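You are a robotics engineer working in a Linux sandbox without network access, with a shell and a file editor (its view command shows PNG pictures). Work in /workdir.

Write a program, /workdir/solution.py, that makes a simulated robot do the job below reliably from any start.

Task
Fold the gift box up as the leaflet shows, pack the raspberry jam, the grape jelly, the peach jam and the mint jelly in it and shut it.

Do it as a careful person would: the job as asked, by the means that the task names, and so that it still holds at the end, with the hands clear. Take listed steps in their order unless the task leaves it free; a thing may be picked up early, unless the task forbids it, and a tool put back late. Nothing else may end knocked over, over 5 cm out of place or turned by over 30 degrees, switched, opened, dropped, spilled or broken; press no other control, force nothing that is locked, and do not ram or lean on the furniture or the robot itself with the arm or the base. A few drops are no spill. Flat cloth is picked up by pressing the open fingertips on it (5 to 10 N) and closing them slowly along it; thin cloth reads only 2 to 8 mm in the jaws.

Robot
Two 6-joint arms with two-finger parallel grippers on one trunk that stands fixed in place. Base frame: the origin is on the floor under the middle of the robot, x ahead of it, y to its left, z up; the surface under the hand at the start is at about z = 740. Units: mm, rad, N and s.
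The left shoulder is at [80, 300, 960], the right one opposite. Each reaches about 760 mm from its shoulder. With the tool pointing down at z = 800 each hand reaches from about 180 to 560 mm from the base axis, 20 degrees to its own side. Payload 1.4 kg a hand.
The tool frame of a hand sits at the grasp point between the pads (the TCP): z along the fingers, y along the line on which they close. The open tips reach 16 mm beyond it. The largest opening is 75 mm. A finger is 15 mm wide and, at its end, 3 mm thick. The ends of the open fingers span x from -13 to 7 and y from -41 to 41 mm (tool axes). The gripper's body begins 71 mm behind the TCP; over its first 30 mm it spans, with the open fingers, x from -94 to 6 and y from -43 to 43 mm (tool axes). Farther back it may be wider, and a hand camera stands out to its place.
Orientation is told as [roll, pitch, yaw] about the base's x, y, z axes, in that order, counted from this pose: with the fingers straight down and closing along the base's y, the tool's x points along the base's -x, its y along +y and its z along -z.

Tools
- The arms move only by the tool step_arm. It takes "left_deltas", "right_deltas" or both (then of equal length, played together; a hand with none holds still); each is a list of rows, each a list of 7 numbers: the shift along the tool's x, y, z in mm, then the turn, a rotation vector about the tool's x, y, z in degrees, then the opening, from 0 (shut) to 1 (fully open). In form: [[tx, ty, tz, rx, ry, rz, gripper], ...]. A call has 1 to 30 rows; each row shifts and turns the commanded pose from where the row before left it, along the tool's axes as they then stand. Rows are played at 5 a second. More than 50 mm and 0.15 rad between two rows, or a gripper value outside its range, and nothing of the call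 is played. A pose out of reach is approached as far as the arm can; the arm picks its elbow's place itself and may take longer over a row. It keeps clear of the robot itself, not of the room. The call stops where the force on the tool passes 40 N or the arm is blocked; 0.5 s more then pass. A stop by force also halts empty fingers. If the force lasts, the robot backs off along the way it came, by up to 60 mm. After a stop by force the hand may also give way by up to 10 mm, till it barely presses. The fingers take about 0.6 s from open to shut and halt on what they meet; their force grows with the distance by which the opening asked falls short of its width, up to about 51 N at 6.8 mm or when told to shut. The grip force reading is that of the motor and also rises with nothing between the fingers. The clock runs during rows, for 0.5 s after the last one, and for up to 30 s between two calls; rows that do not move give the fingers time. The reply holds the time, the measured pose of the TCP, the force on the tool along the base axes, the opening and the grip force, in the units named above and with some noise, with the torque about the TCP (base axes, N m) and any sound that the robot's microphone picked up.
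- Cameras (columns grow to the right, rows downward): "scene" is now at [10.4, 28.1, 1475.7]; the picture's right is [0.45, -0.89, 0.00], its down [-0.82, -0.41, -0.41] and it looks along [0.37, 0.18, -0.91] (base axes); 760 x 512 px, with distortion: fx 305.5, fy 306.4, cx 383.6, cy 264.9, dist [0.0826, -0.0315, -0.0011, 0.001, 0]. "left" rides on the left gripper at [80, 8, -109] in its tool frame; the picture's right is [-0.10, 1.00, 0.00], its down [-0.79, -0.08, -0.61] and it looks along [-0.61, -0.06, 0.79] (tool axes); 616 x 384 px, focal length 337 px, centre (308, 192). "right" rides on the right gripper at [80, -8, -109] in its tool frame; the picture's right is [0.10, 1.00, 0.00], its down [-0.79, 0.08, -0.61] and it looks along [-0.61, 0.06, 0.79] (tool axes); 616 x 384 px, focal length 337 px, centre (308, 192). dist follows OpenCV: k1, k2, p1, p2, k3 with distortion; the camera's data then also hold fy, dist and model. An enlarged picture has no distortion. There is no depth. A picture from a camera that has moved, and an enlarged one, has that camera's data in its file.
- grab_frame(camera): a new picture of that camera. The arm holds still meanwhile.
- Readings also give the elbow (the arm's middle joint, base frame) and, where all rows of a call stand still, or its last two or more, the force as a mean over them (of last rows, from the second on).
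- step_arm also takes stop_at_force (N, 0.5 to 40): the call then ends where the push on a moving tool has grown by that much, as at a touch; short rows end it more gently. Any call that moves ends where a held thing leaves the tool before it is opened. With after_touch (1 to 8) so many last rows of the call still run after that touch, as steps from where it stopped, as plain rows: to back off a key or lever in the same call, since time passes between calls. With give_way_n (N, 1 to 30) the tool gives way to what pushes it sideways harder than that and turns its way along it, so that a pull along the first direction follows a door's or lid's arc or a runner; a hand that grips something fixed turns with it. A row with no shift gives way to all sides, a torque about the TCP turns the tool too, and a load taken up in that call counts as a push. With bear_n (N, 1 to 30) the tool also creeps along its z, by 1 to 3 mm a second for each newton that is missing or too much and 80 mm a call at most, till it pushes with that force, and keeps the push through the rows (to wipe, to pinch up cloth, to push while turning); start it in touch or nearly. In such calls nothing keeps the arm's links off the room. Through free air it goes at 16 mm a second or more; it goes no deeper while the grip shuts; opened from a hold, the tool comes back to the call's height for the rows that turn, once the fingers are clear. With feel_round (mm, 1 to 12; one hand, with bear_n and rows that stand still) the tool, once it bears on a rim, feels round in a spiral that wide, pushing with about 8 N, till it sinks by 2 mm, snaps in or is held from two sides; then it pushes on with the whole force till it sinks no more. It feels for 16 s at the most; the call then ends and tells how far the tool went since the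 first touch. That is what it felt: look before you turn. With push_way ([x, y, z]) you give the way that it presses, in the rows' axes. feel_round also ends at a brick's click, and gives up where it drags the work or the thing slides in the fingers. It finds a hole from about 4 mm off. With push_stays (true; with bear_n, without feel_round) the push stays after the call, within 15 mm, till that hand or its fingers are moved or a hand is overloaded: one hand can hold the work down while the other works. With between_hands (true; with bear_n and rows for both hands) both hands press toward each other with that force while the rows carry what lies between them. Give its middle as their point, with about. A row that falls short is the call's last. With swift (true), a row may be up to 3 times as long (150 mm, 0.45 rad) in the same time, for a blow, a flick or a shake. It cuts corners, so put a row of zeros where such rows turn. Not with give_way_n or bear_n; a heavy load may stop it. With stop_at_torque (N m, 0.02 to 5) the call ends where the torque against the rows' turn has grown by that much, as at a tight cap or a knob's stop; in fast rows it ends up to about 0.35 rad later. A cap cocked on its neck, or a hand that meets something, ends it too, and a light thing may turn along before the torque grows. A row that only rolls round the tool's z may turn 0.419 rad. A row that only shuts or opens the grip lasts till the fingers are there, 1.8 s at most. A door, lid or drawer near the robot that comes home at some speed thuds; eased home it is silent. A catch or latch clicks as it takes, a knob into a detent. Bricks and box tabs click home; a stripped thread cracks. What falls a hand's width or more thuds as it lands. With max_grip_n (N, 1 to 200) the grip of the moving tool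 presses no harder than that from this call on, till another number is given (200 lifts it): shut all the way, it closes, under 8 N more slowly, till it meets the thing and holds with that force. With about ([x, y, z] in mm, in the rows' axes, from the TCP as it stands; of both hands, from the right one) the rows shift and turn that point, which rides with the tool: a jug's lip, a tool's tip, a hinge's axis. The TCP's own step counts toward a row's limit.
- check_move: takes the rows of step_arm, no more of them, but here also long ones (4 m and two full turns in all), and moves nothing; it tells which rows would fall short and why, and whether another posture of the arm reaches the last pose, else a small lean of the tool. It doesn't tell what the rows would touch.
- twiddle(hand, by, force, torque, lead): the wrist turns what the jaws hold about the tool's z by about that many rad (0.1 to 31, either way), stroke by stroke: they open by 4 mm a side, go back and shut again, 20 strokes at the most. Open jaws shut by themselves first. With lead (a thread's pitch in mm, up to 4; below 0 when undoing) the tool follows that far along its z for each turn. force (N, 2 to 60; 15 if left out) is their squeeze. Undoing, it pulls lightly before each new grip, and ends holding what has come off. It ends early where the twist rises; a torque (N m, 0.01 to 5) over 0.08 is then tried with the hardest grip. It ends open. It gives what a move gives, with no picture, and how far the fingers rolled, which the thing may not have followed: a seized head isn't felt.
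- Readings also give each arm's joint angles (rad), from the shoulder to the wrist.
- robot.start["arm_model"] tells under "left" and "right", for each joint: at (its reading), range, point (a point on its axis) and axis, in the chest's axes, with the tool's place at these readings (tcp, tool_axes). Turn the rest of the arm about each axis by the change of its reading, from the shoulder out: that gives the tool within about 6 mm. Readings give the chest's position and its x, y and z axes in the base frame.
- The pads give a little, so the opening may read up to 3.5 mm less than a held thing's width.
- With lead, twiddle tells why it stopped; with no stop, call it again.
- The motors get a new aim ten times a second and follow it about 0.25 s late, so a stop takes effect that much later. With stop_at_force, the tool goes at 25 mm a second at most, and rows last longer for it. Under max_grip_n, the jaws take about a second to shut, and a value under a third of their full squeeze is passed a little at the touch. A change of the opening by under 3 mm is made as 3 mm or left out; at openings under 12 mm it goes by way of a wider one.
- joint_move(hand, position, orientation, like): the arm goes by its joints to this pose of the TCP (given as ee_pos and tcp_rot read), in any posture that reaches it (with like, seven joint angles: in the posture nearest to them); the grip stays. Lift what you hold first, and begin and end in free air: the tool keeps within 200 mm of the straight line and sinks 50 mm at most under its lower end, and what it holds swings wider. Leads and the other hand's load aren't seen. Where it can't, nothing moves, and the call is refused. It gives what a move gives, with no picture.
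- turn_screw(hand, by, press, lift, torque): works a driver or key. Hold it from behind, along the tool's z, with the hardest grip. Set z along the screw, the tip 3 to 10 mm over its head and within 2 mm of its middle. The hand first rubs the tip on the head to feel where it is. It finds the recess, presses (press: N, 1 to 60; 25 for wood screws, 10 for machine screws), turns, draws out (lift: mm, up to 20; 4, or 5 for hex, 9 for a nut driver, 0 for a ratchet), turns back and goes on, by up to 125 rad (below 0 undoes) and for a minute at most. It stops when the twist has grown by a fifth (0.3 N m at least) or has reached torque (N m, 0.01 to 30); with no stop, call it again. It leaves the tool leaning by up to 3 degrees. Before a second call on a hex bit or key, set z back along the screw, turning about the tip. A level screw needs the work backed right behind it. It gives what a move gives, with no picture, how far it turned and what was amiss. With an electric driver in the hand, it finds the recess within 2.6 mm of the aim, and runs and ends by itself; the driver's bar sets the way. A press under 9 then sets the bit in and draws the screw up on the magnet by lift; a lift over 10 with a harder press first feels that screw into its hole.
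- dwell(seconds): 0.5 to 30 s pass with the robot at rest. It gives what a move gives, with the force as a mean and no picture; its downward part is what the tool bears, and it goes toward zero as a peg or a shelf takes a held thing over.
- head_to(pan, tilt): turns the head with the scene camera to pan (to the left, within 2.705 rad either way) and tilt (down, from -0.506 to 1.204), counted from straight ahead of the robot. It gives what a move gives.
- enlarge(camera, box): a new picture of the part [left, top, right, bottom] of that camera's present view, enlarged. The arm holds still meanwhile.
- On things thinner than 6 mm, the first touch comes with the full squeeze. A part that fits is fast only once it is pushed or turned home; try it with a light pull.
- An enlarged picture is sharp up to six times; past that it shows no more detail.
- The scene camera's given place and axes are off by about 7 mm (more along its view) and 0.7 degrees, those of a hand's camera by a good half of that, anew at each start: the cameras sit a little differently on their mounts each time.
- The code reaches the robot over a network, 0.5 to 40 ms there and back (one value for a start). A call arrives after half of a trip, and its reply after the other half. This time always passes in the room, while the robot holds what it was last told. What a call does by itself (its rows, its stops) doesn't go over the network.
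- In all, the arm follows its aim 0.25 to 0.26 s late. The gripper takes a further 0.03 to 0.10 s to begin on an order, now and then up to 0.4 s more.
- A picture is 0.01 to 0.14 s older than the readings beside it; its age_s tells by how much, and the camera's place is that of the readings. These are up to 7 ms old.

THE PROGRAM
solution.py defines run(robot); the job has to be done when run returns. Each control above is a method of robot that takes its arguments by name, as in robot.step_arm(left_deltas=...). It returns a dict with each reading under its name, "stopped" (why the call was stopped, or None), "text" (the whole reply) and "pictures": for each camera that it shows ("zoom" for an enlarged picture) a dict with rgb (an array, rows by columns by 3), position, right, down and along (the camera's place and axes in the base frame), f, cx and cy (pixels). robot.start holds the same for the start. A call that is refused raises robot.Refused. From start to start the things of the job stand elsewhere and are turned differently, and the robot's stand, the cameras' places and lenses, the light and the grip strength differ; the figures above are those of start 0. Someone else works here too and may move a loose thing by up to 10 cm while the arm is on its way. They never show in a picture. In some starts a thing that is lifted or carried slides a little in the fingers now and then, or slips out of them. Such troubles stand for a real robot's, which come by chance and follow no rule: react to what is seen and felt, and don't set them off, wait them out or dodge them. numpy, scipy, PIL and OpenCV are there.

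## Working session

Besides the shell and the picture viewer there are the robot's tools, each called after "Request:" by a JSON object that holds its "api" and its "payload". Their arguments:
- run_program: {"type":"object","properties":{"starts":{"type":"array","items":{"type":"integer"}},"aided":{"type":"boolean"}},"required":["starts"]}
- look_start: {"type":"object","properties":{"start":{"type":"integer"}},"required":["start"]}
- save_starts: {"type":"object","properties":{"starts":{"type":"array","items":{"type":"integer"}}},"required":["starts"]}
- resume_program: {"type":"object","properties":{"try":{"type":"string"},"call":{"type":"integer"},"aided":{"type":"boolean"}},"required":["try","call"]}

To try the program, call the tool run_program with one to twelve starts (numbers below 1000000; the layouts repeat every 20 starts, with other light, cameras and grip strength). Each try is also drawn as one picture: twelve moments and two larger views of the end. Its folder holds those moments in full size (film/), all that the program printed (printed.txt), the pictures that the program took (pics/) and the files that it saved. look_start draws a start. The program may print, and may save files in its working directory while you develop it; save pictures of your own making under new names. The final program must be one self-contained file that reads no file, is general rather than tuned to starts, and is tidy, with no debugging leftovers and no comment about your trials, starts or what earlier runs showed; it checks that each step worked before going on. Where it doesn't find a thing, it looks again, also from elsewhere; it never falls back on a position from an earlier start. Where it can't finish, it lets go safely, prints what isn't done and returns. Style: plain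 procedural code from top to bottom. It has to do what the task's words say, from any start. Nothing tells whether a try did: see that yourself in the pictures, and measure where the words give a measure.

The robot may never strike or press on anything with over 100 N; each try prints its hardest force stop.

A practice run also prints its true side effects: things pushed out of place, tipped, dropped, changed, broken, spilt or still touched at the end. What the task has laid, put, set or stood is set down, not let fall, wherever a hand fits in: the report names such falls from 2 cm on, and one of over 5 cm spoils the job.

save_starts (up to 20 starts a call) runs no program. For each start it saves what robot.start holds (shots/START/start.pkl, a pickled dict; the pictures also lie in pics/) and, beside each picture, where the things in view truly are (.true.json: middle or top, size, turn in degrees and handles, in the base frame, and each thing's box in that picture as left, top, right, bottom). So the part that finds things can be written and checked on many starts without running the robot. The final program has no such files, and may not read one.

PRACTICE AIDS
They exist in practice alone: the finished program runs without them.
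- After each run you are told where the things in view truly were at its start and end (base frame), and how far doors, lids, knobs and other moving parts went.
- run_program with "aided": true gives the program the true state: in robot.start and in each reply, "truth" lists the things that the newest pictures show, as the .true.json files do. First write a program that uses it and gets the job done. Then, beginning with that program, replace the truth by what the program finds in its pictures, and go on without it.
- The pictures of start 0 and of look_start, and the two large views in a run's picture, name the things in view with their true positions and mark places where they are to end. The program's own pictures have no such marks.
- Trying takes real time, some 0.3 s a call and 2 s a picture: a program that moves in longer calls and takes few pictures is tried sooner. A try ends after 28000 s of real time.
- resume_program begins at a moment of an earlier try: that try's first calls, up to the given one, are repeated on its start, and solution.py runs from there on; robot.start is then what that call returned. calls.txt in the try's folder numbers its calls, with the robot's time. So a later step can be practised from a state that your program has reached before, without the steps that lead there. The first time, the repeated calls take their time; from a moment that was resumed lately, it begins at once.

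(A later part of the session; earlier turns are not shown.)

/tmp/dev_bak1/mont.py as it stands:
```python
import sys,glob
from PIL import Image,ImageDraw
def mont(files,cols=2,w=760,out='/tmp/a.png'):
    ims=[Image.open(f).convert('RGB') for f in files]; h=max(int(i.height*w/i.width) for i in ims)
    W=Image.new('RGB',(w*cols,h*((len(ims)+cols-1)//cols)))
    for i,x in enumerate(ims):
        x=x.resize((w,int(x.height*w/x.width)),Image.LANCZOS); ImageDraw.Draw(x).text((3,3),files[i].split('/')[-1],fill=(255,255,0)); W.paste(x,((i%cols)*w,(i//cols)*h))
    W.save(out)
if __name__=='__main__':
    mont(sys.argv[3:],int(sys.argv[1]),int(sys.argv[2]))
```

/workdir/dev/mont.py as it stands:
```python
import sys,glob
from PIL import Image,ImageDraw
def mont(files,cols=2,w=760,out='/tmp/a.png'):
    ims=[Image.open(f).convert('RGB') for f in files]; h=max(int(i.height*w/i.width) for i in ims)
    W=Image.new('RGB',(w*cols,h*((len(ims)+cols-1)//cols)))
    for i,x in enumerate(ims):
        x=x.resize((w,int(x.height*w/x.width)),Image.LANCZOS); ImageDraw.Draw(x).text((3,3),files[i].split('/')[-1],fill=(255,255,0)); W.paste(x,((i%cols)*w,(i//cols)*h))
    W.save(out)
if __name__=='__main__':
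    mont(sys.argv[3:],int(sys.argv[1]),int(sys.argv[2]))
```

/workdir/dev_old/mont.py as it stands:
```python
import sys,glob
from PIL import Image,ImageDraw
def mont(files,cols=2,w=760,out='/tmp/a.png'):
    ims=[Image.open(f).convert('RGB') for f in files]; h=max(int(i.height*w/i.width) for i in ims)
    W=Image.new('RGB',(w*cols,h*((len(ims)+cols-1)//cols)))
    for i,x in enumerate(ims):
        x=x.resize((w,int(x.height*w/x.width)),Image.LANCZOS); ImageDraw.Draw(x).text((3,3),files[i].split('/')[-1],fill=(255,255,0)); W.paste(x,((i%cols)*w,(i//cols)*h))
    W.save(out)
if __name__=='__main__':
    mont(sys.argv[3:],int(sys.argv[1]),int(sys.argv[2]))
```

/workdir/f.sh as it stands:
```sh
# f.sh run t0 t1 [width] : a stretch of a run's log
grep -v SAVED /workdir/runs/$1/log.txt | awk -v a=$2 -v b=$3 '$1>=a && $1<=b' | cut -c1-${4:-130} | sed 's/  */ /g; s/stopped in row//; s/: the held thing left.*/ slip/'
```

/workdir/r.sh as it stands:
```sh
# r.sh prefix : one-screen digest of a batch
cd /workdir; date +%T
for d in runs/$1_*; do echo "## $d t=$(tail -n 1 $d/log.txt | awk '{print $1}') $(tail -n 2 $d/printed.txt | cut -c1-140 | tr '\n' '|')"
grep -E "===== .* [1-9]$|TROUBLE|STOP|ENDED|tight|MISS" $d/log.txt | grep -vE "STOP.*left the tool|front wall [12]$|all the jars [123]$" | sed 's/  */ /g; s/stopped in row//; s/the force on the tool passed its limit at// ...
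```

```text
truly, at the start (base frame, mm): gift box middle [329.0, 17.0, 741.0], turned -72.0 degrees; raspberry jam middle [534.0, 340.0, 761.0], turned 168.0 degrees; gift box inside top [333.0, 18.0, 743.0], turned -72.0 degrees; grape jelly middle [340.0, 365.0, 761.0], turned -9.0 degrees; peach jam middle [577.0, -140.0, 761.0], turned -146.0 degrees; mint jelly middle [504.0, -181.0, 761.0], turned 70.0 degrees; gift box left back ear middle [355.0, 170.0, 741.0], turned to 0.0 degrees (shut 90.0, open 0.0); gift box left outer wall middle [281.0, 165.0, 741.0], turned to -0.0 degrees (shut 90.0, open 0.0); gift box left wall top middle [270.0, 199.0, 741.0], turned to -0.0 degrees (shut 90.0, open 0.0); gift box left inner wall middle [259.0, 233.0, 741.0], turned to -0.0 degrees (shut 90.0, open 0.0); gift box left lid wing middle [425.0, 190.0, 741.0], turned to 0.0 degrees (shut 90.0, open 0.0); gift box left front ear middle [218.0, 126.0, 741.0], turned to -0.0 degrees (shut 90.0, open 0.0); gift box back wall middle [399.0, 39.0, 741.0], turned to -0.0 degrees (shut 90.0, open 0.0); gift box lid middle [468.0, 62.0, 741.0], turned to -0.0 degrees (shut 90.0, open 0.0); gift box front wall middle [259.0, -6.0, 741.0], turned to -0.0 degrees (shut 90.0, open 0.0); gift box tuck flap middle [534.0, 83.0, 741.0], turned to -0.0 degrees (shut 90.0, open 0.0)
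truly, at the end (base frame, mm): gift box middle [400.0, 0.0, 741.0], turned -92.0 degrees; gift box right wall top middle [396.0, -120.0, 806.0], turned to 91.4 degrees (shut 90.0, open 0.0); gift box left wall top middle [403.0, 120.0, 806.0], turned to 93.3 degrees (shut 90.0, open 0.0); gift box left front ear middle [379.0, 121.0, 772.0], turned to 89.3 degrees (shut 90.0, open 0.0); gift box right front ear middle [372.0, -119.0, 772.0], turned to 89.3 degrees (shut 90.0, open 0.0); gift box right outer wall middle [396.0, -124.0, 774.0], turned to 89.6 degrees (shut 90.0, open 0.0); gift box left outer wall middle [403.0, 123.0, 774.0], turned to 89.6 degrees (shut 90.0, open 0.0); gift box right inner wall middle [396.0, -116.0, 775.0], turned to 88.0 degrees (shut 90.0, open 0.0); gift box left inner wall middle [403.0, 116.0, 774.0], turned to 86.0 degrees (shut 90.0, open 0.0); gift box right lid wing middle [399.0, -110.0, 782.0], turned to 94.3 degrees (shut 90.0, open 0.0); gift box left lid wing middle [406.0, 111.0, 782.0], turned to 93.0 degrees (shut 90.0, open 0.0)
truly, parts that move: gift box left back ear turns from 90 (shut) to 0 (open) degrees: 0 at the start, -4.9 to 146.7 on the way, 89.3 at the end; gift box left outer wall turns from 90 (shut) to 0 (open) degrees: -0 at the start, -0 to 90.4 on the way, 89.6 at the end; gift box left wall top turns from 90 (shut) to 0 (open) degrees: -0 at the start, -0.3 to 99.3 on the way, 93.3 at the end; gift box left inner wall turns from 90 (shut) to 0 (open) degrees: -0 at the start, -0 to 111.9 on the way, 86 at the end; gift box left lid wing turns from 90 (shut) to 0 (open) degrees: 0 at the start, 0 to 160.2 on the way, 93 at the end; gift box left front ear turns from 90 (shut) to 0 (open) degrees: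 -0 at the start, -0.2 to 150.3 on the way, 89.3 at the end; gift box back wall turns from 90 (shut) to 0 (open) degrees: -0 at the start, -0 to 137.9 on the way, 91.2 at the end; gift box lid turns from 90 (shut) to 0 (open) degrees: -0 at the start, -1.1 to 91.5 on the way, 91.3 at the end
The box is folded, packed and shut.

start 159: the program ran to its end; ended at 764 s after 526 calls; force stops 0; side effects: none; picture: runs/071_start159/film.png
truly, at the start (base frame, mm): gift box middle [449.0, -59.0, 741.0], turned -87.0 degrees; raspberry jam middle [428.0, 333.0, 761.0], turned 77.0 degrees; gift box inside top [453.0, -58.0, 743.0], turned -87.0 degrees; grape jelly middle [556.0, 234.0, 761.0], turned 154.0 degrees; peach jam middle [596.0, -252.0, 761.0], turned 83.0 degrees; mint jelly middle [626.0, -343.0, 761.0], turned -156.0 degrees; gift box left front ear middle [370.0, 75.0, 741.0], turned to -0.0 degrees (shut 90.0, open 0.0); gift box left outer wall middle [441.0, 97.0, 741.0], turned to -0.0 degrees (shut 90.0, open 0.0); gift box front wall middle [375.0, -62.0, 741.0], turned to -0.0 degrees (shut 90.0, open 0.0); gift box left wall top middle [439.0, 133.0, 741.0], turned to -0.0 degrees (shut 90.0, open 0.0); gift box left inner wall middle [438.0, 168.0, 741.0], turned to -0.0 degrees (shut 90.0, open 0.0); gift box left back ear middle [514.0, 83.0, 741.0], turned to 0.0 degrees (shut 90.0, open 0.0); gift box right inner wall middle [461.0, -285.0, 741.0], turned to -0.0 degrees (shut 90.0, open 0.0); gift box right front ear middle [384.0, -200.0, 741.0], turned to -0.0 degrees (shut 90.0, open 0.0); gift box right wall top middle [459.0, -250.0, 741.0], turned to -0.0 degrees (shut 90.0, open 0.0); gift box back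 wall middle [523.0, -55.0, 741.0], turned to -0.0 degrees (shut 90.0, open 0.0)
truly, at the end (base frame, mm): gift box middle [391.0, 1.0, 741.0], turned -91.0 degrees; gift box right wall top middle [388.0, -120.0, 806.0], turned to 93.4 degrees (shut 90.0, open 0.0); gift box left wall top middle [393.0, 121.0, 807.0], turned to 90.4 degrees (shut 90.0, open 0.0); gift box right front ear middle [364.0, -119.0, 772.0], turned to 89.3 degrees (shut 90.0, open 0.0); gift box left front ear middle [369.0, 121.0, 772.0], turned to 89.3 degrees (shut 90.0, open 0.0); gift box right outer wall middle [388.0, -123.0, 774.0], turned to 89.6 degrees (shut 90.0, open 0.0); gift box left outer wall middle [393.0, 124.0, 774.0], turned to 89.6 degrees (shut 90.0, open 0.0); gift box right inner wall middle [389.0, -116.0, 774.0], turned to 86.0 degrees (shut 90.0, open 0.0); gift box right lid wing middle [391.0, -110.0, 782.0], turned to 92.8 degrees (shut 90.0, open 0.0); gift box left inner wall middle [393.0, 117.0, 775.0], turned to 89.0 degrees (shut 90.0, open 0.0); gift box left lid wing middle [395.0, 112.0, 782.0], turned to 91.8 degrees (shut 90.0, open 0.0)
truly, parts that move: gift box left front ear turns from 90 (shut) to 0 (open) degrees: -0 at the start, -0.1 to 146.9 on the way, 89.3 at the end; gift box left outer wall turns from 90 (shut) to 0 (open) degrees: -0 at the start, -0 to 90.4 on the way, 89.6 at the end; gift box front wall turns from 90 (shut) to 0 (open) degrees: -0 at the start, -0 to 132.2 on the way, 89.2 at the end; gift box left wall top turns from 90 (shut) to 0 (open) degrees: -0 at the start, -0.3 to 100 on the way, 90.4 at the end; gift box left inner wall turns from 90 (shut) to 0 (open) degrees: -0 at the start, -0 to 110.7 on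 the way, 89 at the end; gift box left back ear turns from 90 (shut) to 0 (open) degrees: 0 at the start, -4.8 to 144.7 on the way, 89.3 at the end; gift box right inner wall turns from 90 (shut) to 0 (open) degrees: -0 at the start, -0 to 110.8 on the way, 86 at the end; gift box right front ear turns from 90 (shut) to 0 (open) degrees: -0 at the start, -0.2 to 144.6 on the way, 89.3 at the end
The box is folded, packed and shut.

start 145: the program ran to its end; ended at 845 s after 609 calls; force stops 0; side effects: none; picture: runs/071_start145/film.png
truly, at the start (base frame, mm): gift box middle [297.0, -25.0, 741.0], turned -98.0 degrees; raspberry jam middle [268.0, 458.0, 761.0], turned 55.0 degrees; gift box inside top [301.0, -25.0, 743.0], turned -98.0 degrees; grape jelly middle [505.0, 234.0, 761.0], turned -112.0 degrees; peach jam middle [289.0, -346.0, 761.0], turned -87.0 degrees; mint jelly middle [463.0, -201.0, 761.0], turned -110.0 degrees; gift box front wall middle [224.0, -14.0, 741.0], turned to -0.0 degrees (shut 90.0, open 0.0); gift box right front ear middle [207.0, -151.0, 741.0], turned to -0.0 degrees (shut 90.0, open 0.0); gift box right outer wall middle [276.0, -179.0, 741.0], turned to -0.0 degrees (shut 90.0, open 0.0); gift box back wall middle [371.0, -35.0, 741.0], turned to -0.0 degrees (shut 90.0, open 0.0); gift box right back ear middle [350.0, -171.0, 741.0], turned to 0.0 degrees (shut 90.0, open 0.0); gift box right wall top middle [271.0, -215.0, 741.0], turned to -0.0 degrees (shut 90.0, open 0.0); gift box right inner wall middle [266.0, -249.0, 741.0], turned to -0.0 degrees (shut 90.0, open 0.0); gift box lid middle [442.0, -45.0, 741.0], turned to -0.0 degrees (shut 90.0, open 0.0); gift box left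 front ear middle [245.0, 122.0, 741.0], turned to -0.0 degrees (shut 90.0, open 0.0); gift box right lid wing middle [422.0, -178.0, 741.0], turned to 0.0 degrees (shut 90.0, open 0.0)
truly, at the end (base frame, mm): gift box middle [382.0, 2.0, 741.0], turned -90.0 degrees; gift box left wall top middle [383.0, 122.0, 806.0], turned to 92.8 degrees (shut 90.0, open 0.0); gift box left front ear middle [359.0, 122.0, 772.0], turned to 89.3 degrees (shut 90.0, open 0.0); gift box right wall top middle [382.0, -119.0, 806.0], turned to 93.0 degrees (shut 90.0, open 0.0); gift box left outer wall middle [383.0, 125.0, 774.0], turned to 89.6 degrees (shut 90.0, open 0.0); gift box right front ear middle [358.0, -118.0, 772.0], turned to 89.3 degrees (shut 90.0, open 0.0); gift box left inner wall middle [383.0, 118.0, 775.0], turned to 86.5 degrees (shut 90.0, open 0.0); gift box left lid wing middle [386.0, 113.0, 782.0], turned to 92.7 degrees (shut 90.0, open 0.0); gift box right outer wall middle [382.0, -122.0, 774.0], turned to 89.6 degrees (shut 90.0, open 0.0); gift box right inner wall middle [382.0, -115.0, 775.0], turned to 86.4 degrees (shut 90.0, open 0.0); gift box right lid wing middle [385.0, -109.0, 782.0], turned to 94.6 degrees (shut 90.0, open 0.0)
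truly, parts that move: gift box front wall turns from 90 (shut) to 0 (open) degrees: -0 at the start, -0 to 131.2 on the way, 89.2 at the end; gift box right front ear turns from 90 (shut) to 0 (open) degrees: -0 at the start, -0 to 143.6 on the way, 89.3 at the end; gift box right outer wall turns from 90 (shut) to 0 (open) degrees: -0 at the start, -0.4 to 90.4 on the way, 89.6 at the end; gift box back wall turns from 90 (shut) to 0 (open) degrees: -0 at the start, -0 to 137.7 on the way, 91.2 at the end; gift box right back ear turns from 90 (shut) to 0 (open) degrees: 0 at the start, -1.1 to 142.3 on the way, 89.3 at the end; gift box right wall top turns from 90 (shut) to 0 (open) degrees: -0 at the start, -0 to 100 on the way, 93 at the end; gift box right inner wall turns from 90 (shut) to 0 (open) degrees: -0 at the start, -0 to 110.2 on the way, 86.4 at the end; gift box lid turns from 90 (shut) to 0 (open) degrees: -0 at the start, -1.5 to 91.5 on the way, 91.2 at the end
The box is folded, packed and shut.

start 158: the program ran to its end; ended at 843 s after 569 calls; force stops 1, the hardest at 40 N; side effects: none; picture: runs/071_start158/film.png
truly, at the start (base frame, mm): gift box middle [300.0, 162.0, 741.0], turned -91.0 degrees; raspberry jam middle [387.0, 352.0, 761.0], turned -160.0 degrees; gift box inside top [304.0, 162.0, 743.0], turned -91.0 degrees; grape jelly middle [511.0, 353.0, 761.0], turned 175.0 degrees; peach jam middle [490.0, -99.0, 761.0], turned 167.0 degrees; mint jelly middle [365.0, -235.0, 761.0], turned -36.0 degrees; gift box right outer wall middle [299.0, 6.0, 741.0], turned to -0.0 degrees (shut 90.0, open 0.0); gift box right wall top middle [299.0, -30.0, 741.0], turned to -0.0 degrees (shut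 90.0, open 0.0); gift box right front ear middle [227.0, 25.0, 741.0], turned to -0.0 degrees (shut 90.0, open 0.0); gift box right inner wall middle [298.0, -65.0, 741.0], turned to -0.0 degrees (shut 90.0, open 0.0); gift box right back ear middle [371.0, 23.0, 741.0], turned to 0.0 degrees (shut 90.0, open 0.0); gift box right lid wing middle [444.0, 25.0, 741.0], turned to 0.0 degrees (shut 90.0, open 0.0); gift box front wall middle [227.0, 163.0, 741.0], turned to -0.0 degrees (shut 90.0, open 0.0); gift box left outer wall middle [302.0, 318.0, 741.0], turned to -0.0 degrees (shut 90.0, open 0.0); gift box left back ear middle [374.0, 299.0, 741.0], turned to 0.0 degrees (shut 90.0, open 0.0); gift box back wall middle [375.0, 161.0, 741.0], turned to -0.0 degrees (shut 90.0, open 0.0)
truly, at the end (base frame, mm): gift box middle [393.0, 1.0, 741.0], turned -89.0 degrees; gift box left wall top middle [391.0, 121.0, 806.0], turned to 92.1 degrees (shut 90.0, open 0.0); gift box left front ear middle [367.0, 121.0, 772.0], turned to 89.3 degrees (shut 90.0, open 0.0); gift box right wall top middle [394.0, -119.0, 806.0], turned to 93.8 degrees (shut 90.0, open 0.0); gift box left outer wall middle [391.0, 125.0, 774.0], turned to 89.6 degrees (shut 90.0, open 0.0); gift box right front ear middle [370.0, -119.0, 772.0], turned to 89.3 degrees (shut 90.0, open 0.0); gift box left inner wall middle [391.0, 118.0, 775.0], turned to 87.3 degrees (shut 90.0, open 0.0); gift box left lid wing middle [394.0, 112.0, 782.0], turned to 93.5 degrees (shut 90.0, open 0.0); gift box right outer wall middle [394.0, -122.0, 774.0], turned to 89.6 degrees (shut 90.0, open 0.0); gift box right inner wall middle [394.0, -115.0, 774.0], turned to 85.5 degrees (shut 90.0, open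 0.0); gift box right lid wing middle [397.0, -109.0, 782.0], turned to 94.2 degrees (shut 90.0, open 0.0)
truly, parts that move: gift box right outer wall turns from 90 (shut) to 0 (open) degrees: -0 at the start, -0 to 90.4 on the way, 89.6 at the end; gift box right wall top turns from 90 (shut) to 0 (open) degrees: -0 at the start, -0 to 100 on the way, 93.8 at the end; gift box right front ear turns from 90 (shut) to 0 (open) degrees: -0 at the start, -0.3 to 145.6 on the way, 89.3 at the end; gift box right inner wall turns from 90 (shut) to 0 (open) degrees: -0 at the start, -0 to 110.9 on the way, 85.5 at the end; gift box right back ear turns from 90 (shut) to 0 (open) degrees: 0 at the start, -1.1 to 142.1 on the way, 89.3 at the end; gift box right lid wing turns from 90 (shut) to 0 (open) degrees: 0 at the start, 0 to 163.1 on the way, 94.2 at the end; gift box front wall turns from 90 (shut) to 0 (open) degrees: -0 at the start, -0 to 122.9 on the way, 89.2 at the end; gift box left outer wall turns from 90 (shut) to 0 (open) degrees: -0 at the start, -0 to 90.4 on the way, 89.6 at the end
The box is folded, packed and shut.

start 161: the program ran to its end; ended at 794 s after 557 calls; force stops 0; side effects: none; picture: runs/071_start161/film.png
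truly, at the start (base frame, mm): gift box middle [386.0, -7.0, 741.0], turned -81.0 degrees; raspberry jam middle [233.0, 171.0, 761.0], turned -6.0 degrees; gift box inside top [390.0, -6.0, 743.0], turned -81.0 degrees; grape jelly middle [494.0, 248.0, 761.0], turned -177.0 degrees; peach jam middle [329.0, -286.0, 761.0], turned -62.0 degrees; mint jelly middle [290.0, -199.0, 761.0], turned -125.0 degrees; gift box right front ear middle [335.0, -154.0, 741.0], turned to -0.0 degrees (shut 90.0, open 0.0); gift box right outer wall middle [409.0, -161.0, 741.0], turned to -0.0 degrees (shut 90.0, open 0.0); gift box right wall top middle [415.0, -197.0, 741.0], turned to -0.0 degrees (shut 90.0, open 0.0); gift box right inner wall middle [420.0, -231.0, 741.0], turned to -0.0 degrees (shut 90.0, open 0.0); gift box left front ear middle [294.0, 118.0, 741.0], turned to -0.0 degrees (shut 90.0, open 0.0); gift box left outer wall middle [363.0, 147.0, 741.0], turned to -0.0 degrees (shut 90.0, open 0.0); gift box left wall top middle [358.0, 183.0, 741.0], turned to -0.0 degrees (shut 90.0, open 0.0); gift box right back ear middle [478.0, -133.0, 741.0], turned to 0.0 degrees (shut 90.0, open 0.0); gift box left inner wall middle [352.0, 217.0, 741.0], turned to -0.0 degrees (shut 90.0, open 0.0); gift box left back ear middle [437.0, 140.0, 741.0], turned to 0.0 degrees (shut 90.0, open 0.0)
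truly, at the end (base frame, mm): gift box middle [394.0, 9.0, 741.0], turned -89.0 degrees; gift box left wall top middle [392.0, 130.0, 806.0], turned to 90.5 degrees (shut 90.0, open 0.0); gift box left front ear middle [368.0, 129.0, 772.0], turned to 89.3 degrees (shut 90.0, open 0.0); gift box right wall top middle [396.0, -111.0, 806.0], turned to 91.1 degrees (shut 90.0, open 0.0); gift box left outer wall middle [392.0, 133.0, 774.0], turned to 89.6 degrees (shut 90.0, open 0.0); gift box right front ear middle [372.0, -111.0, 772.0], turned to 89.3 degrees (shut 90.0, open 0.0); gift box left inner wall middle [392.0, 126.0, 775.0], turned to 88.9 degrees (shut 90.0, open 0.0); gift box right outer wall middle [396.0, -114.0, 774.0], turned to 89.6 degrees (shut 90.0, open 0.0); gift box left lid wing middle [395.0, 120.0, 782.0], turned to 93.2 degrees (shut 90.0, open 0.0); gift box right inner wall middle [396.0, -107.0, 775.0], turned to 88.2 degrees (shut 90.0, open 0.0); gift box right lid wing middle [399.0, -101.0, 782.0], turned to 93.4 degrees (shut 90.0, open 0.0)
truly, parts that move: gift box right front ear turns from 90 (shut) to 0 (open) degrees: -0 at the start, -0.3 to 144 on the way, 89.3 at the end; gift box right outer wall turns from 90 (shut) to 0 (open) degrees: -0 at the start, -0 to 90.4 on the way, 89.6 at the end; gift box right wall top turns from 90 (shut) to 0 (open) degrees: -0 at the start, -0 to 100 on the way, 91.1 at the end; gift box right inner wall turns from 90 (shut) to 0 (open) degrees: -0 at the start, -0 to 108.9 on the way, 88.2 at the end; gift box left front ear turns from 90 (shut) to 0 (open) degrees: -0 at the start, -0.3 to 148.4 on the way, 89.3 at the end; gift box left outer wall turns from 90 (shut) to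 0 (open) degrees: -0 at the start, -0 to 90.4 on the way, 89.6 at the end; gift box left wall top turns from 90 (shut) to 0 (open) degrees: -0 at the start, -0.2 to 99.9 on the way, 90.5 at the end; gift box right back ear turns from 90 (shut) to 0 (open) degrees: 0 at the start, -1.1 to 142.6 on the way, 89.3 at the end
The box is folded, packed and shut.

start 167: the program ran to its end; ended at 84 s after 91 calls; force stops 0; side effects: none; picture: runs/071_start167/film.png
truly, at the start (base frame, mm): gift box middle [282.0, 65.0, 741.0], turned -102.0 degrees; raspberry jam middle [348.0, 387.0, 761.0], turned 171.0 degrees; gift box inside top [286.0, 64.0, 743.0], turned -102.0 degrees; grape jelly middle [305.0, 500.0, 761.0], turned 26.0 degrees; peach jam middle [377.0, -333.0, 761.0], turned 11.0 degrees; mint jelly middle [436.0, -209.0, 761.0], turned -59.0 degrees; gift box left wall top middle [321.0, 252.0, 741.0], turned to -0.0 degrees (shut 90.0, open 0.0); gift box left outer wall middle [314.0, 217.0, 741.0], turned to -0.0 degrees (shut 90.0, open 0.0); gift box left inner wall middle [328.0, 287.0, 741.0], turned to -0.0 degrees (shut 90.0, open 0.0); gift box left front ear middle [239.0, 214.0, 741.0], turned to -0.0 degrees (shut 90.0, open 0.0); gift box left back ear middle [381.0, 185.0, 741.0], turned to 0.0 degrees (shut 90.0, open 0.0); gift box left lid wing middle [451.0, 167.0, 741.0], turned to 0.0 degrees (shut 90.0, open 0.0); gift box front wall middle [210.0, 79.0, 741.0], turned to -0.0 degrees (shut 90.0, open 0.0); gift box back wall middle [355.0, 50.0, 741.0], turned to -0.0 degrees (shut 90.0, open 0.0); gift box lid middle [426.0, 35.0, 741.0], turned to -0.0 degrees (shut 90.0, open 0.0); gift box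 right inner wall middle [236.0, -158.0, 741.0], turned to -0.0 degrees (shut 90.0, open 0.0)
truly, at the end (base frame, mm): gift box middle [282.0, 65.0, 741.0], turned -102.0 degrees; raspberry jam middle [348.0, 387.0, 761.0], turned 171.0 degrees; gift box inside top [286.0, 64.0, 743.0], turned -102.0 degrees; grape jelly middle [305.0, 500.0, 761.0], turned 26.0 degrees; peach jam middle [377.0, -333.0, 761.0], turned 11.0 degrees; mint jelly middle [436.0, -209.0, 761.0], turned -59.0 degrees; gift box left inner wall middle [328.0, 287.0, 741.0], turned to -0.0 degrees (shut 90.0, open 0.0); gift box left wall top middle [321.0, 252.0, 741.0], turned to -0.0 degrees (shut 90.0, open 0.0); gift box left front ear middle [239.0, 214.0, 741.0], turned to -0.0 degrees (shut 90.0, open 0.0); gift box left outer wall middle [314.0, 217.0, 741.0], turned to -0.0 degrees (shut 90.0, open 0.0); gift box left back ear middle [381.0, 185.0, 741.0], turned to 0.0 degrees (shut 90.0, open 0.0); gift box right inner wall middle [236.0, -158.0, 741.0], turned to -0.0 degrees (shut 90.0, open 0.0); gift box left lid wing middle [451.0, 167.0, 741.0], turned to 0.0 degrees (shut 90.0, open 0.0); gift box right wall top middle [243.0, -123.0, 741.0], turned to -0.0 degrees (shut 90.0, open 0.0); gift box front wall middle [210.0, 79.0, 741.0], turned to -0.0 degrees (shut 90.0, open 0.0); gift box right outer wall middle [251.0, -88.0, 741.0], turned to -0.0 degrees (shut 90.0, open 0.0)
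truly, parts that move: gift box left wall top turns from 90 (shut) to 0 (open) degrees: -0 at the start, -0 to -0 on the way, -0 at the end; gift box left outer wall turns from 90 (shut) to 0 (open) degrees: -0 at the start, -0 to -0 on the way, -0 at the end; gift box left inner wall turns from 90 (shut) to 0 (open) degrees: -0 at the start, -0 to -0 on the way, -0 at the end; gift box left front ear turns from 90 (shut) to 0 (open) degrees: -0 at the start, -0 to -0 on the way, -0 at the end; gift box left back ear turns from 90 (shut) to 0 (open) degrees: 0 at the start, 0 to 0 on the way, 0 at the end; gift box left lid wing turns from 90 (shut) to 0 (open) degrees: 0 at the start, 0 to 0 on the way, 0 at the end; gift box front wall turns from 90 (shut) to 0 (open) degrees: -0 at the start, -0 to -0 on the way, -0 at the end; gift box back wall turns from 90 (shut) to 0 (open) degrees: -0 at the start, -0 to -0 on the way, -0 at the end
Stopped: couldn't stand the jars aside
Not done: make room to work; raise the front and back walls; turn the ears in; roll the side walls over; pack the jars; bend the lid's flaps; shut the lid
```

```bash
cd /workdir && sh f.sh 071_start167 0 100 170; ls runs/071_start167/pics | head -40; sh r.sh 071 110 6
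```

```text
 3.0 blank [278.1 73. ] -11.7 688
 4.3 leaflet [[588.4684064520461, -93.20000000000005], [576.563123691654, 341.79999999999995]]
 4.3 jars {'g': '302,510', 'r': '344,395', 'p': '372,-325', 'm': '431,-201'} None
 6.9 left view 491 True
 9.4 left view 456 True
 11.4 left view 531 True
 14.1 left view 259 True
 17.3 left view 485 False
 22.4 right view 544 True
 24.7 right view 539 True
 26.6 right view 566 True
 29.2 right view 318 True
 32.5 right view 434 True
 35.7 blank [278. 73.] -11.7 688
 35.7 jars {'r': '344,395', 'p': '372,-325', 'm': '431,-201'} 314,533,0,90
 35.7 ===== stand the jars aside 0
 38.0 seen 314,533,0,90 None
 38.0 TROUBLE the grape jelly doesn't lie there
 43.0 jars {'r': '344,395', 'p': '372,-325', 'm': '431,-201'} 313,533,0,90
 43.0 ===== stand the jars aside 1
 44.8 seen 313,533,0,90 None
 44.8 TROUBLE the grape jelly doesn't lie there
 49.9 jars {'r': '344,395', 'p': '372,-325', 'm': '431,-201'} 314,533,0,90
 49.9 ===== stand the jars aside 2
 51.7 seen 314,533,0,90 None
 51.7 TROUBLE the grape jelly doesn't lie there
 56.6 jars {'r': '344,395', 'p': '372,-325', 'm': '431,-201'} 314,533,0,90
 56.6 ===== stand the jars aside 3
 58.5 seen 314,533,0,90 None
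 58.5 TROUBLE the grape jelly doesn't lie there
 63.5 jars {'r': '344,396', 'p': '372,-325', 'm': '431,-201'} 314,533,0,90
 63.5 ===== stand the jars aside 4
 65.5 seen 314,533,0,90 None
 65.5 TROUBLE the grape jelly doesn't lie there
 70.5 jars {'r': '344,395', 'p': '372,-325', 'm': '431,-201'} 314,532,0,90
 70.5 ===== stand the jars aside 5
 72.4 seen 314,532,0,90 None
 72.4 TROUBLE the grape jelly doesn't lie there
 77.3 jars {'r': '344,395', 'p': '372,-325', 'm': '431,-201'} 314,533,0,90
 77.3 ===== stand the jars aside 6
 79.2 seen 314,533,0,90 None
 79.2 TROUBLE the grape jelly doesn't lie there
 84.2 jars {'r': '344,395', 'p': '372,-325', 'm': '431,-201'} 314,533,0,90
000_left.json
000_left.png
000_right.json
000_right.png
000_scene.json
000_scene.png
003_scene.json
003_scene.png
004_zoom.json
004_zoom.png
006_scene.json
006_scene.png
007_zoom.json
007_zoom.png
008_zoom.json
008_zoom.png
010_left.json
010_left.png
013_left.json
013_left.png
015_left.json
015_left.png
017_left.json
017_left.png
020_left.json
020_left.png
024_right.json
024_right.png
026_right.json
026_right.png
028_right.json
028_right.png
031_right.json
031_right.png
033_right.json
033_right.png
037_scene.json
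037_scene.png
038_zoom.json
038_zoom.png
02:25:21
## runs/071_start142 t=756.3 The box is folded, packed and shut.|
## runs/071_start144 t=822.5 The box is folded, packed and shut.|
 228.9 again: raise the front wall 3
 600.9 tight way left 919.0 14
 600.9 MISS left
## runs/071_start145 t=844.8 The box is folded, packed and shut.|
 83.1 TROUBLE  5 (right hand): the held thing left the tool; the commanded pose is now the measured one
 89.3 again: stand the jars aside 1
 645.4 TROUBLE  4 (right hand): the held thing left the tool; the commanded pose is now the measured one
 683.6 again: pack all the jars 4
## runs/071_start146 t=888.1 The box is folded, packed and shut.|
 757.3 again: bend the tuck flap 1
 786.1 tight way right 1005.9 14
 798.6 tight way right 1377.6 14
 843.2 again: shut the lid 1
## runs/071_start148 t=837.1 The box is folded, packed and shut.|
 215.6 again: raise the front wall 3
 639.1 TROUBLE  4 (right hand): the held thing left the tool; the commanded pose is now the measured one
 670.8 again: pack all the jars 4
## runs/071_start152 t=861.5 The box is folded, packed and shut.|
 263.2 again: raise the front wall 3
 700.0 TROUBLE  4 (right hand): the held thing left the tool; the commanded pose is now the measured one
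 705.8 again: pack all the jars 4
## runs/071_start154 t=941.1 The box is folded, packed and shut.|
 131.7 again: slide the blank into reach 1
 213.1 STOP right hand : row 1 (row 1: the arm would meet the robot's body; short by 3.0 mm and 0.017 rad)
 580.6 again: lock the left side wall 1
## runs/071_start155 t=837.6 The box is folded, packed and shut.|
 324.3 STOP  5 (left hand):  40 N 
 466.6 again: lock the right side wall 1
## runs/071_start158 t=843.3 The box is folded, packed and shut.|
 269.8 again: raise the front wall 3
 444.0 STOP  5 (right hand):  40 N 
## runs/071_start159 t=763.6 The box is folded, packed and shut.|
## runs/071_start161 t=793.7 The box is folded, packed and shut.|
## runs/071_start167 t=84.2 Stopped: couldn't stand the jars aside|Not done: make room to work; raise the front and back walls; turn the ears in; roll the side walls over; pack the jars; bend the lid's flaps|
 38.0 TROUBLE the grape jelly doesn't lie there
 43.0 again: stand the jars aside 1
 44.8 TROUBLE the grape jelly doesn't lie there
 49.9 again: stand the jars aside 2
 51.7 TROUBLE the grape jelly doesn't lie there
 56.6 again: stand the jars aside 3
```

```bash
cd /workdir && ls runs/071_start167/pics/*.png | sed -n 20,34p | xargs -n1 basename | tr '\n' ' '; cat dev/off.py | head -80; cat dev/lytest.py; python3 dev/mont.py 2 760 runs/071_start167/pics/007_zoom.png runs/071_start167/pics/039_zoom.png runs/071_start167/pics/042_left.png runs/071_start167/pics/037_scene.png
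```

```text
038_zoom.png 039_zoom.png 040_zoom.png 042_left.png 048_zoom.png 049_zoom.png 051_left.png 057_zoom.png 058_zoom.png 060_left.png 066_zoom.png 067_zoom.png 069_left.png 075_zoom.png 076_zoom.png import pickle, sys, glob, numpy as np
for f in ['/workdir/dev/a_core.py']+sorted(glob.glob('/workdir/dev/b_*.py'))+sorted(glob.glob('/workdir/dev/c_*.py'))+['/workdir/dev/d_dev.py']: exec(open(f).read())
from PIL import Image, ImageDraw
class Fake: Refused=Exception
def offline(start=2, box=(350,0,0)):
    r=Fake(); r.start=pickle.load(open('/workdir/shots/%d/start.pkl'%start,'rb')); begin(r); S.box=flat_pose(*box); S.angles={}
def log(*a): print(*a)
def reach2(h,T):
    arm=S.arms[h]; q,m=joints_for(arm,T,arm.zero*[0,1,1,1,1,0]); q,m=joints_for(arm,T,q); return q,m
def _box(x0,x1,y0,y1,z0,z1,d=5):
    g=np.stack(np.meshgrid(*[np.linspace(a,b,max(2,int(abs(b-a)/d)+1)) for a,b in((x0,x1),(y0,y1),(z0,z1))],indexing='ij'),-1)
    m=np.zeros(g.shape[:3],bool); m[[0,-1]]=m[:,[0,-1]]=m[:,:,[0,-1]]=True; return g[m]
def _finger():
    P=[]
    for z in np.arange(16,-63,-2.0):
        x0=np.interp(-z,[-16,5,32,52,62],[-6,-21,-47,-90,-90]); t=np.interp(-z,[-16,10,52,62],[2.8,6,21,21])
        for x in np.linspace(x0,6,max(3,int((6-x0)/3))): P+= [(x,0,z),(x,t,z)]
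    return np.array(P)
FING=_finger()
def hand_parts(h,gap):
    cyl=np.array([(-44+29*np.cos(a),29*np.sin(a),z) for a in np.arange(0,6.28,.2) for z in np.arange(-83,-141,-6)])
    return {'f+':FING+[0,gap/2,0],'f-':FING*[1,-1,1]-[0,gap/2,0],'body':np.vstack([_box(-94,6,-43,43,-83,-62),cyl,_box(-80,-8,-36,36,-205,-140,8)]),
            'cam':np.vstack([_box(66,94,8*SIDE[h]-14,8*SIDE[h]+14,-134,-106),_box(-15,70,-5+4*SIDE[h],5+4*SIDE[h],-132,-120)])}
def panel_dist(name,frame,pts):
    p=carry(inverse(frame),pts); o=PANELS[name].outline; a=o; b=np.roll(o,-1,0); d=b-a
    w=p[:,None,:2]-a; t=np.clip((w*d).sum(2)/(d*d).sum(1),0,1); e=np.linalg.norm(w-t[...,None]*d,axis=2).min(1)
    cross=((a[:,1]>p[:,1:2])!=(b[:,1]>p[:,1:2]))&(p[:,:1]<a[:,0]+(p[:,1:2]-a[:,1])*d[:,0]/np.where(d[:,1]==0,1e-9,d[:,1]))
    e=np.where(cross.sum(1)%2==1,-e,e); z=np.abs(p[:,2]-1.5)-1.5
    return np.where((e<0)&(z<0),np.maximum(e,z),np.hypot(np.maximum(e,0),np.maximum(z,0)))
def _cyl(p,a,t0,t1,r):
    u=unit(np.cross(a,[.3,.5,.8])); v=np.cross(a,u)
    return np.array([p+a*t+rr*(u*np.cos(f)+v*np.sin(f)) for t in np.linspace(t0,t1,max(3,int((t1-t0)/10))) for f in np.arange(0,6.28,.3) for rr in ((r,r/2,0) if t in (t0,t1) else (r,))])
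def arm_parts(h,T):
    q,m=reach2(h,T); tool,p,a=chain(S.arms[h],q); I=inverse(tool)
    d=np.linalg.norm(p[2]-p[3])
    return {'wrist':carry(I,np.vstack([_cyl(p[4],a[4],-68,34,32),_cyl(p[3],a[3],-35,35,36)])),'fore':carry(I,_cyl(p[3],(p[2]-p[3])/d,0,d,35))}
def all_parts(h,T,gap):
    P=hand_parts(h,gap); P['body']=P['body'][P['body'][:,2]>-141]; return {**P,**arm_parts(h,T)}
def clear(h,T,gap,angles,lim=8,tag='',base=np.eye(4),other=None):
    F=panel_frames(angles); B=inverse(S.box)@T; out=[]
    for k,P in all_parts(h,T,gap).items():
        p=carry(B,P)
        if p[:,2].min()<lim: out.append('%s/table %.0f'%(k,p[:,2].min()))
        for n in PANELS:
            d=panel_dist(n,base@F[n],p)
            if d.min()<lim: out.append('%s/%s %.0f%s'%(k,abbr(n),d.min(),'' if k[:2] not in ('f+','f-') else '@z%.0f'%P[d.argmin(),2]))
    if other is not None:
        o=np.vstack([carry(other[1],P) for P in all_parts(*other).values()]); m=np.vstack([carry(T,P) for P in all_parts(h,T,gap).values()])
        out.append('hands %.0f'%(cKDTree(o).query(m)[0].min()))
    q,m=reach2(h,T); arm=S.arms[h]; mar=np.minimum(q-arm.limits[:,0],arm.limits[:,1]-q); w=chain(arm,q)[1][3]
    print(tag,h[0],('MISS %.0f '%m if m>1 else '')+'j%d %.2f'%(mar.argmin(),mar.min()),'q2 %.2f'%q[2],'w',w.round(0),'|',', '.join(out))
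def draw(items,angles,out='/tmp/a.png',sc=1.5):
    """items: [(hand,T,gap)]; three views"""
    F=panel_frames(angles); W=Image.new('RGB',(1500,900),'white'); D=ImageDraw.Draw(W)
    views=[lambda p:(450-p[...,1]*sc,330-p[...,2]*sc),lambda p:(1180+p[...,0]*sc,330-p[...,2]*sc),lambda p:(450-p[...,1]*sc,700-p[...,0]*sc)]
    for v in views:
        for i,(h,T,g) in enumerate(items):
            for P in hand_parts(h,g).values():
                u,w=v(carry(inverse(S.box)@T,P)); D.point(list(zip(u,w)),fill=['blue','red','green','purple'][i%4])
        for n,p in PANELS.items():
            u,w=v(carry(F[n],np.c_[p.outline,np.full(len(p.outline),1.5)])); D.polygon(list(zip(u,w)),outline='brown')
    W.save(out)
def pushed(h,T,gap,A,name,lo=0,hi=181):
    """angle to which the hand drives this crease (scan from above)"""
    B=inverse(S.box)@T; P=carry(B,np.vstack([v for k,v in hand_parts(h,gap).items() if k in ('f+','f-')]))
    names=[n for n in PANELS if n==name or PANELS[n].parent==name and 'ear' not in n or name=='back' and n=='tuck' or name.endswith('outer') and n==name.replace('outer','inner')]
    for a in np.arange(hi,lo,-2):
        F=panel_frames({**A,name:a})
        if min(panel_dist(n,F[n],P).min() for n in names)<0.3: return a+1
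    return lo
import json,time
def loadpic(f):
    p=json.load(open(f[:-4]+'.json')); p['rgb']=np.array(Image.open(f).convert('RGB')); p['at']=told_pose(p); return p
exec(open('/workdir/dev/off.py').read())
def show(p,jar,z=TABLE,size=210):
    im=Image.fromarray(p['rgb']); c=project(p,p['at'],[jar[0],jar[1],z+21.5]); r=55*p['f']/np.linalg.norm(p['at'][:3,3]-[jar[0],jar[1],z])
    sc=size/(2*r); im=im.transform((size,size),Image.AFFINE,(1/sc,0,c[0]-r,0,1/sc,c[1]-r),Image.BICUBIC); D=ImageDraw.Draw(im)
    F=pose(rot_z(jar[2])@rot_y(90),[jar[0],jar[1],z+21.5])
    for a,col in ((21,'cyan'),(-21,'red')): D.polygon([tuple(x) for x in (project(p,p['at'],carry(F,circle(21.5)+[0,0,a]))-c+r)*sc],outline=col)
    return im
def sheet(ims,cols=7):
    s=ims[0].width; W=Image.new('RGB',(s*min(cols,len(ims)),s*((len(ims)-1)//cols+1))); [W.paste(i,(k%cols*s,k//cols*s)) for k,i in enumerate(ims)]; W.save('/tmp/a.png')
```

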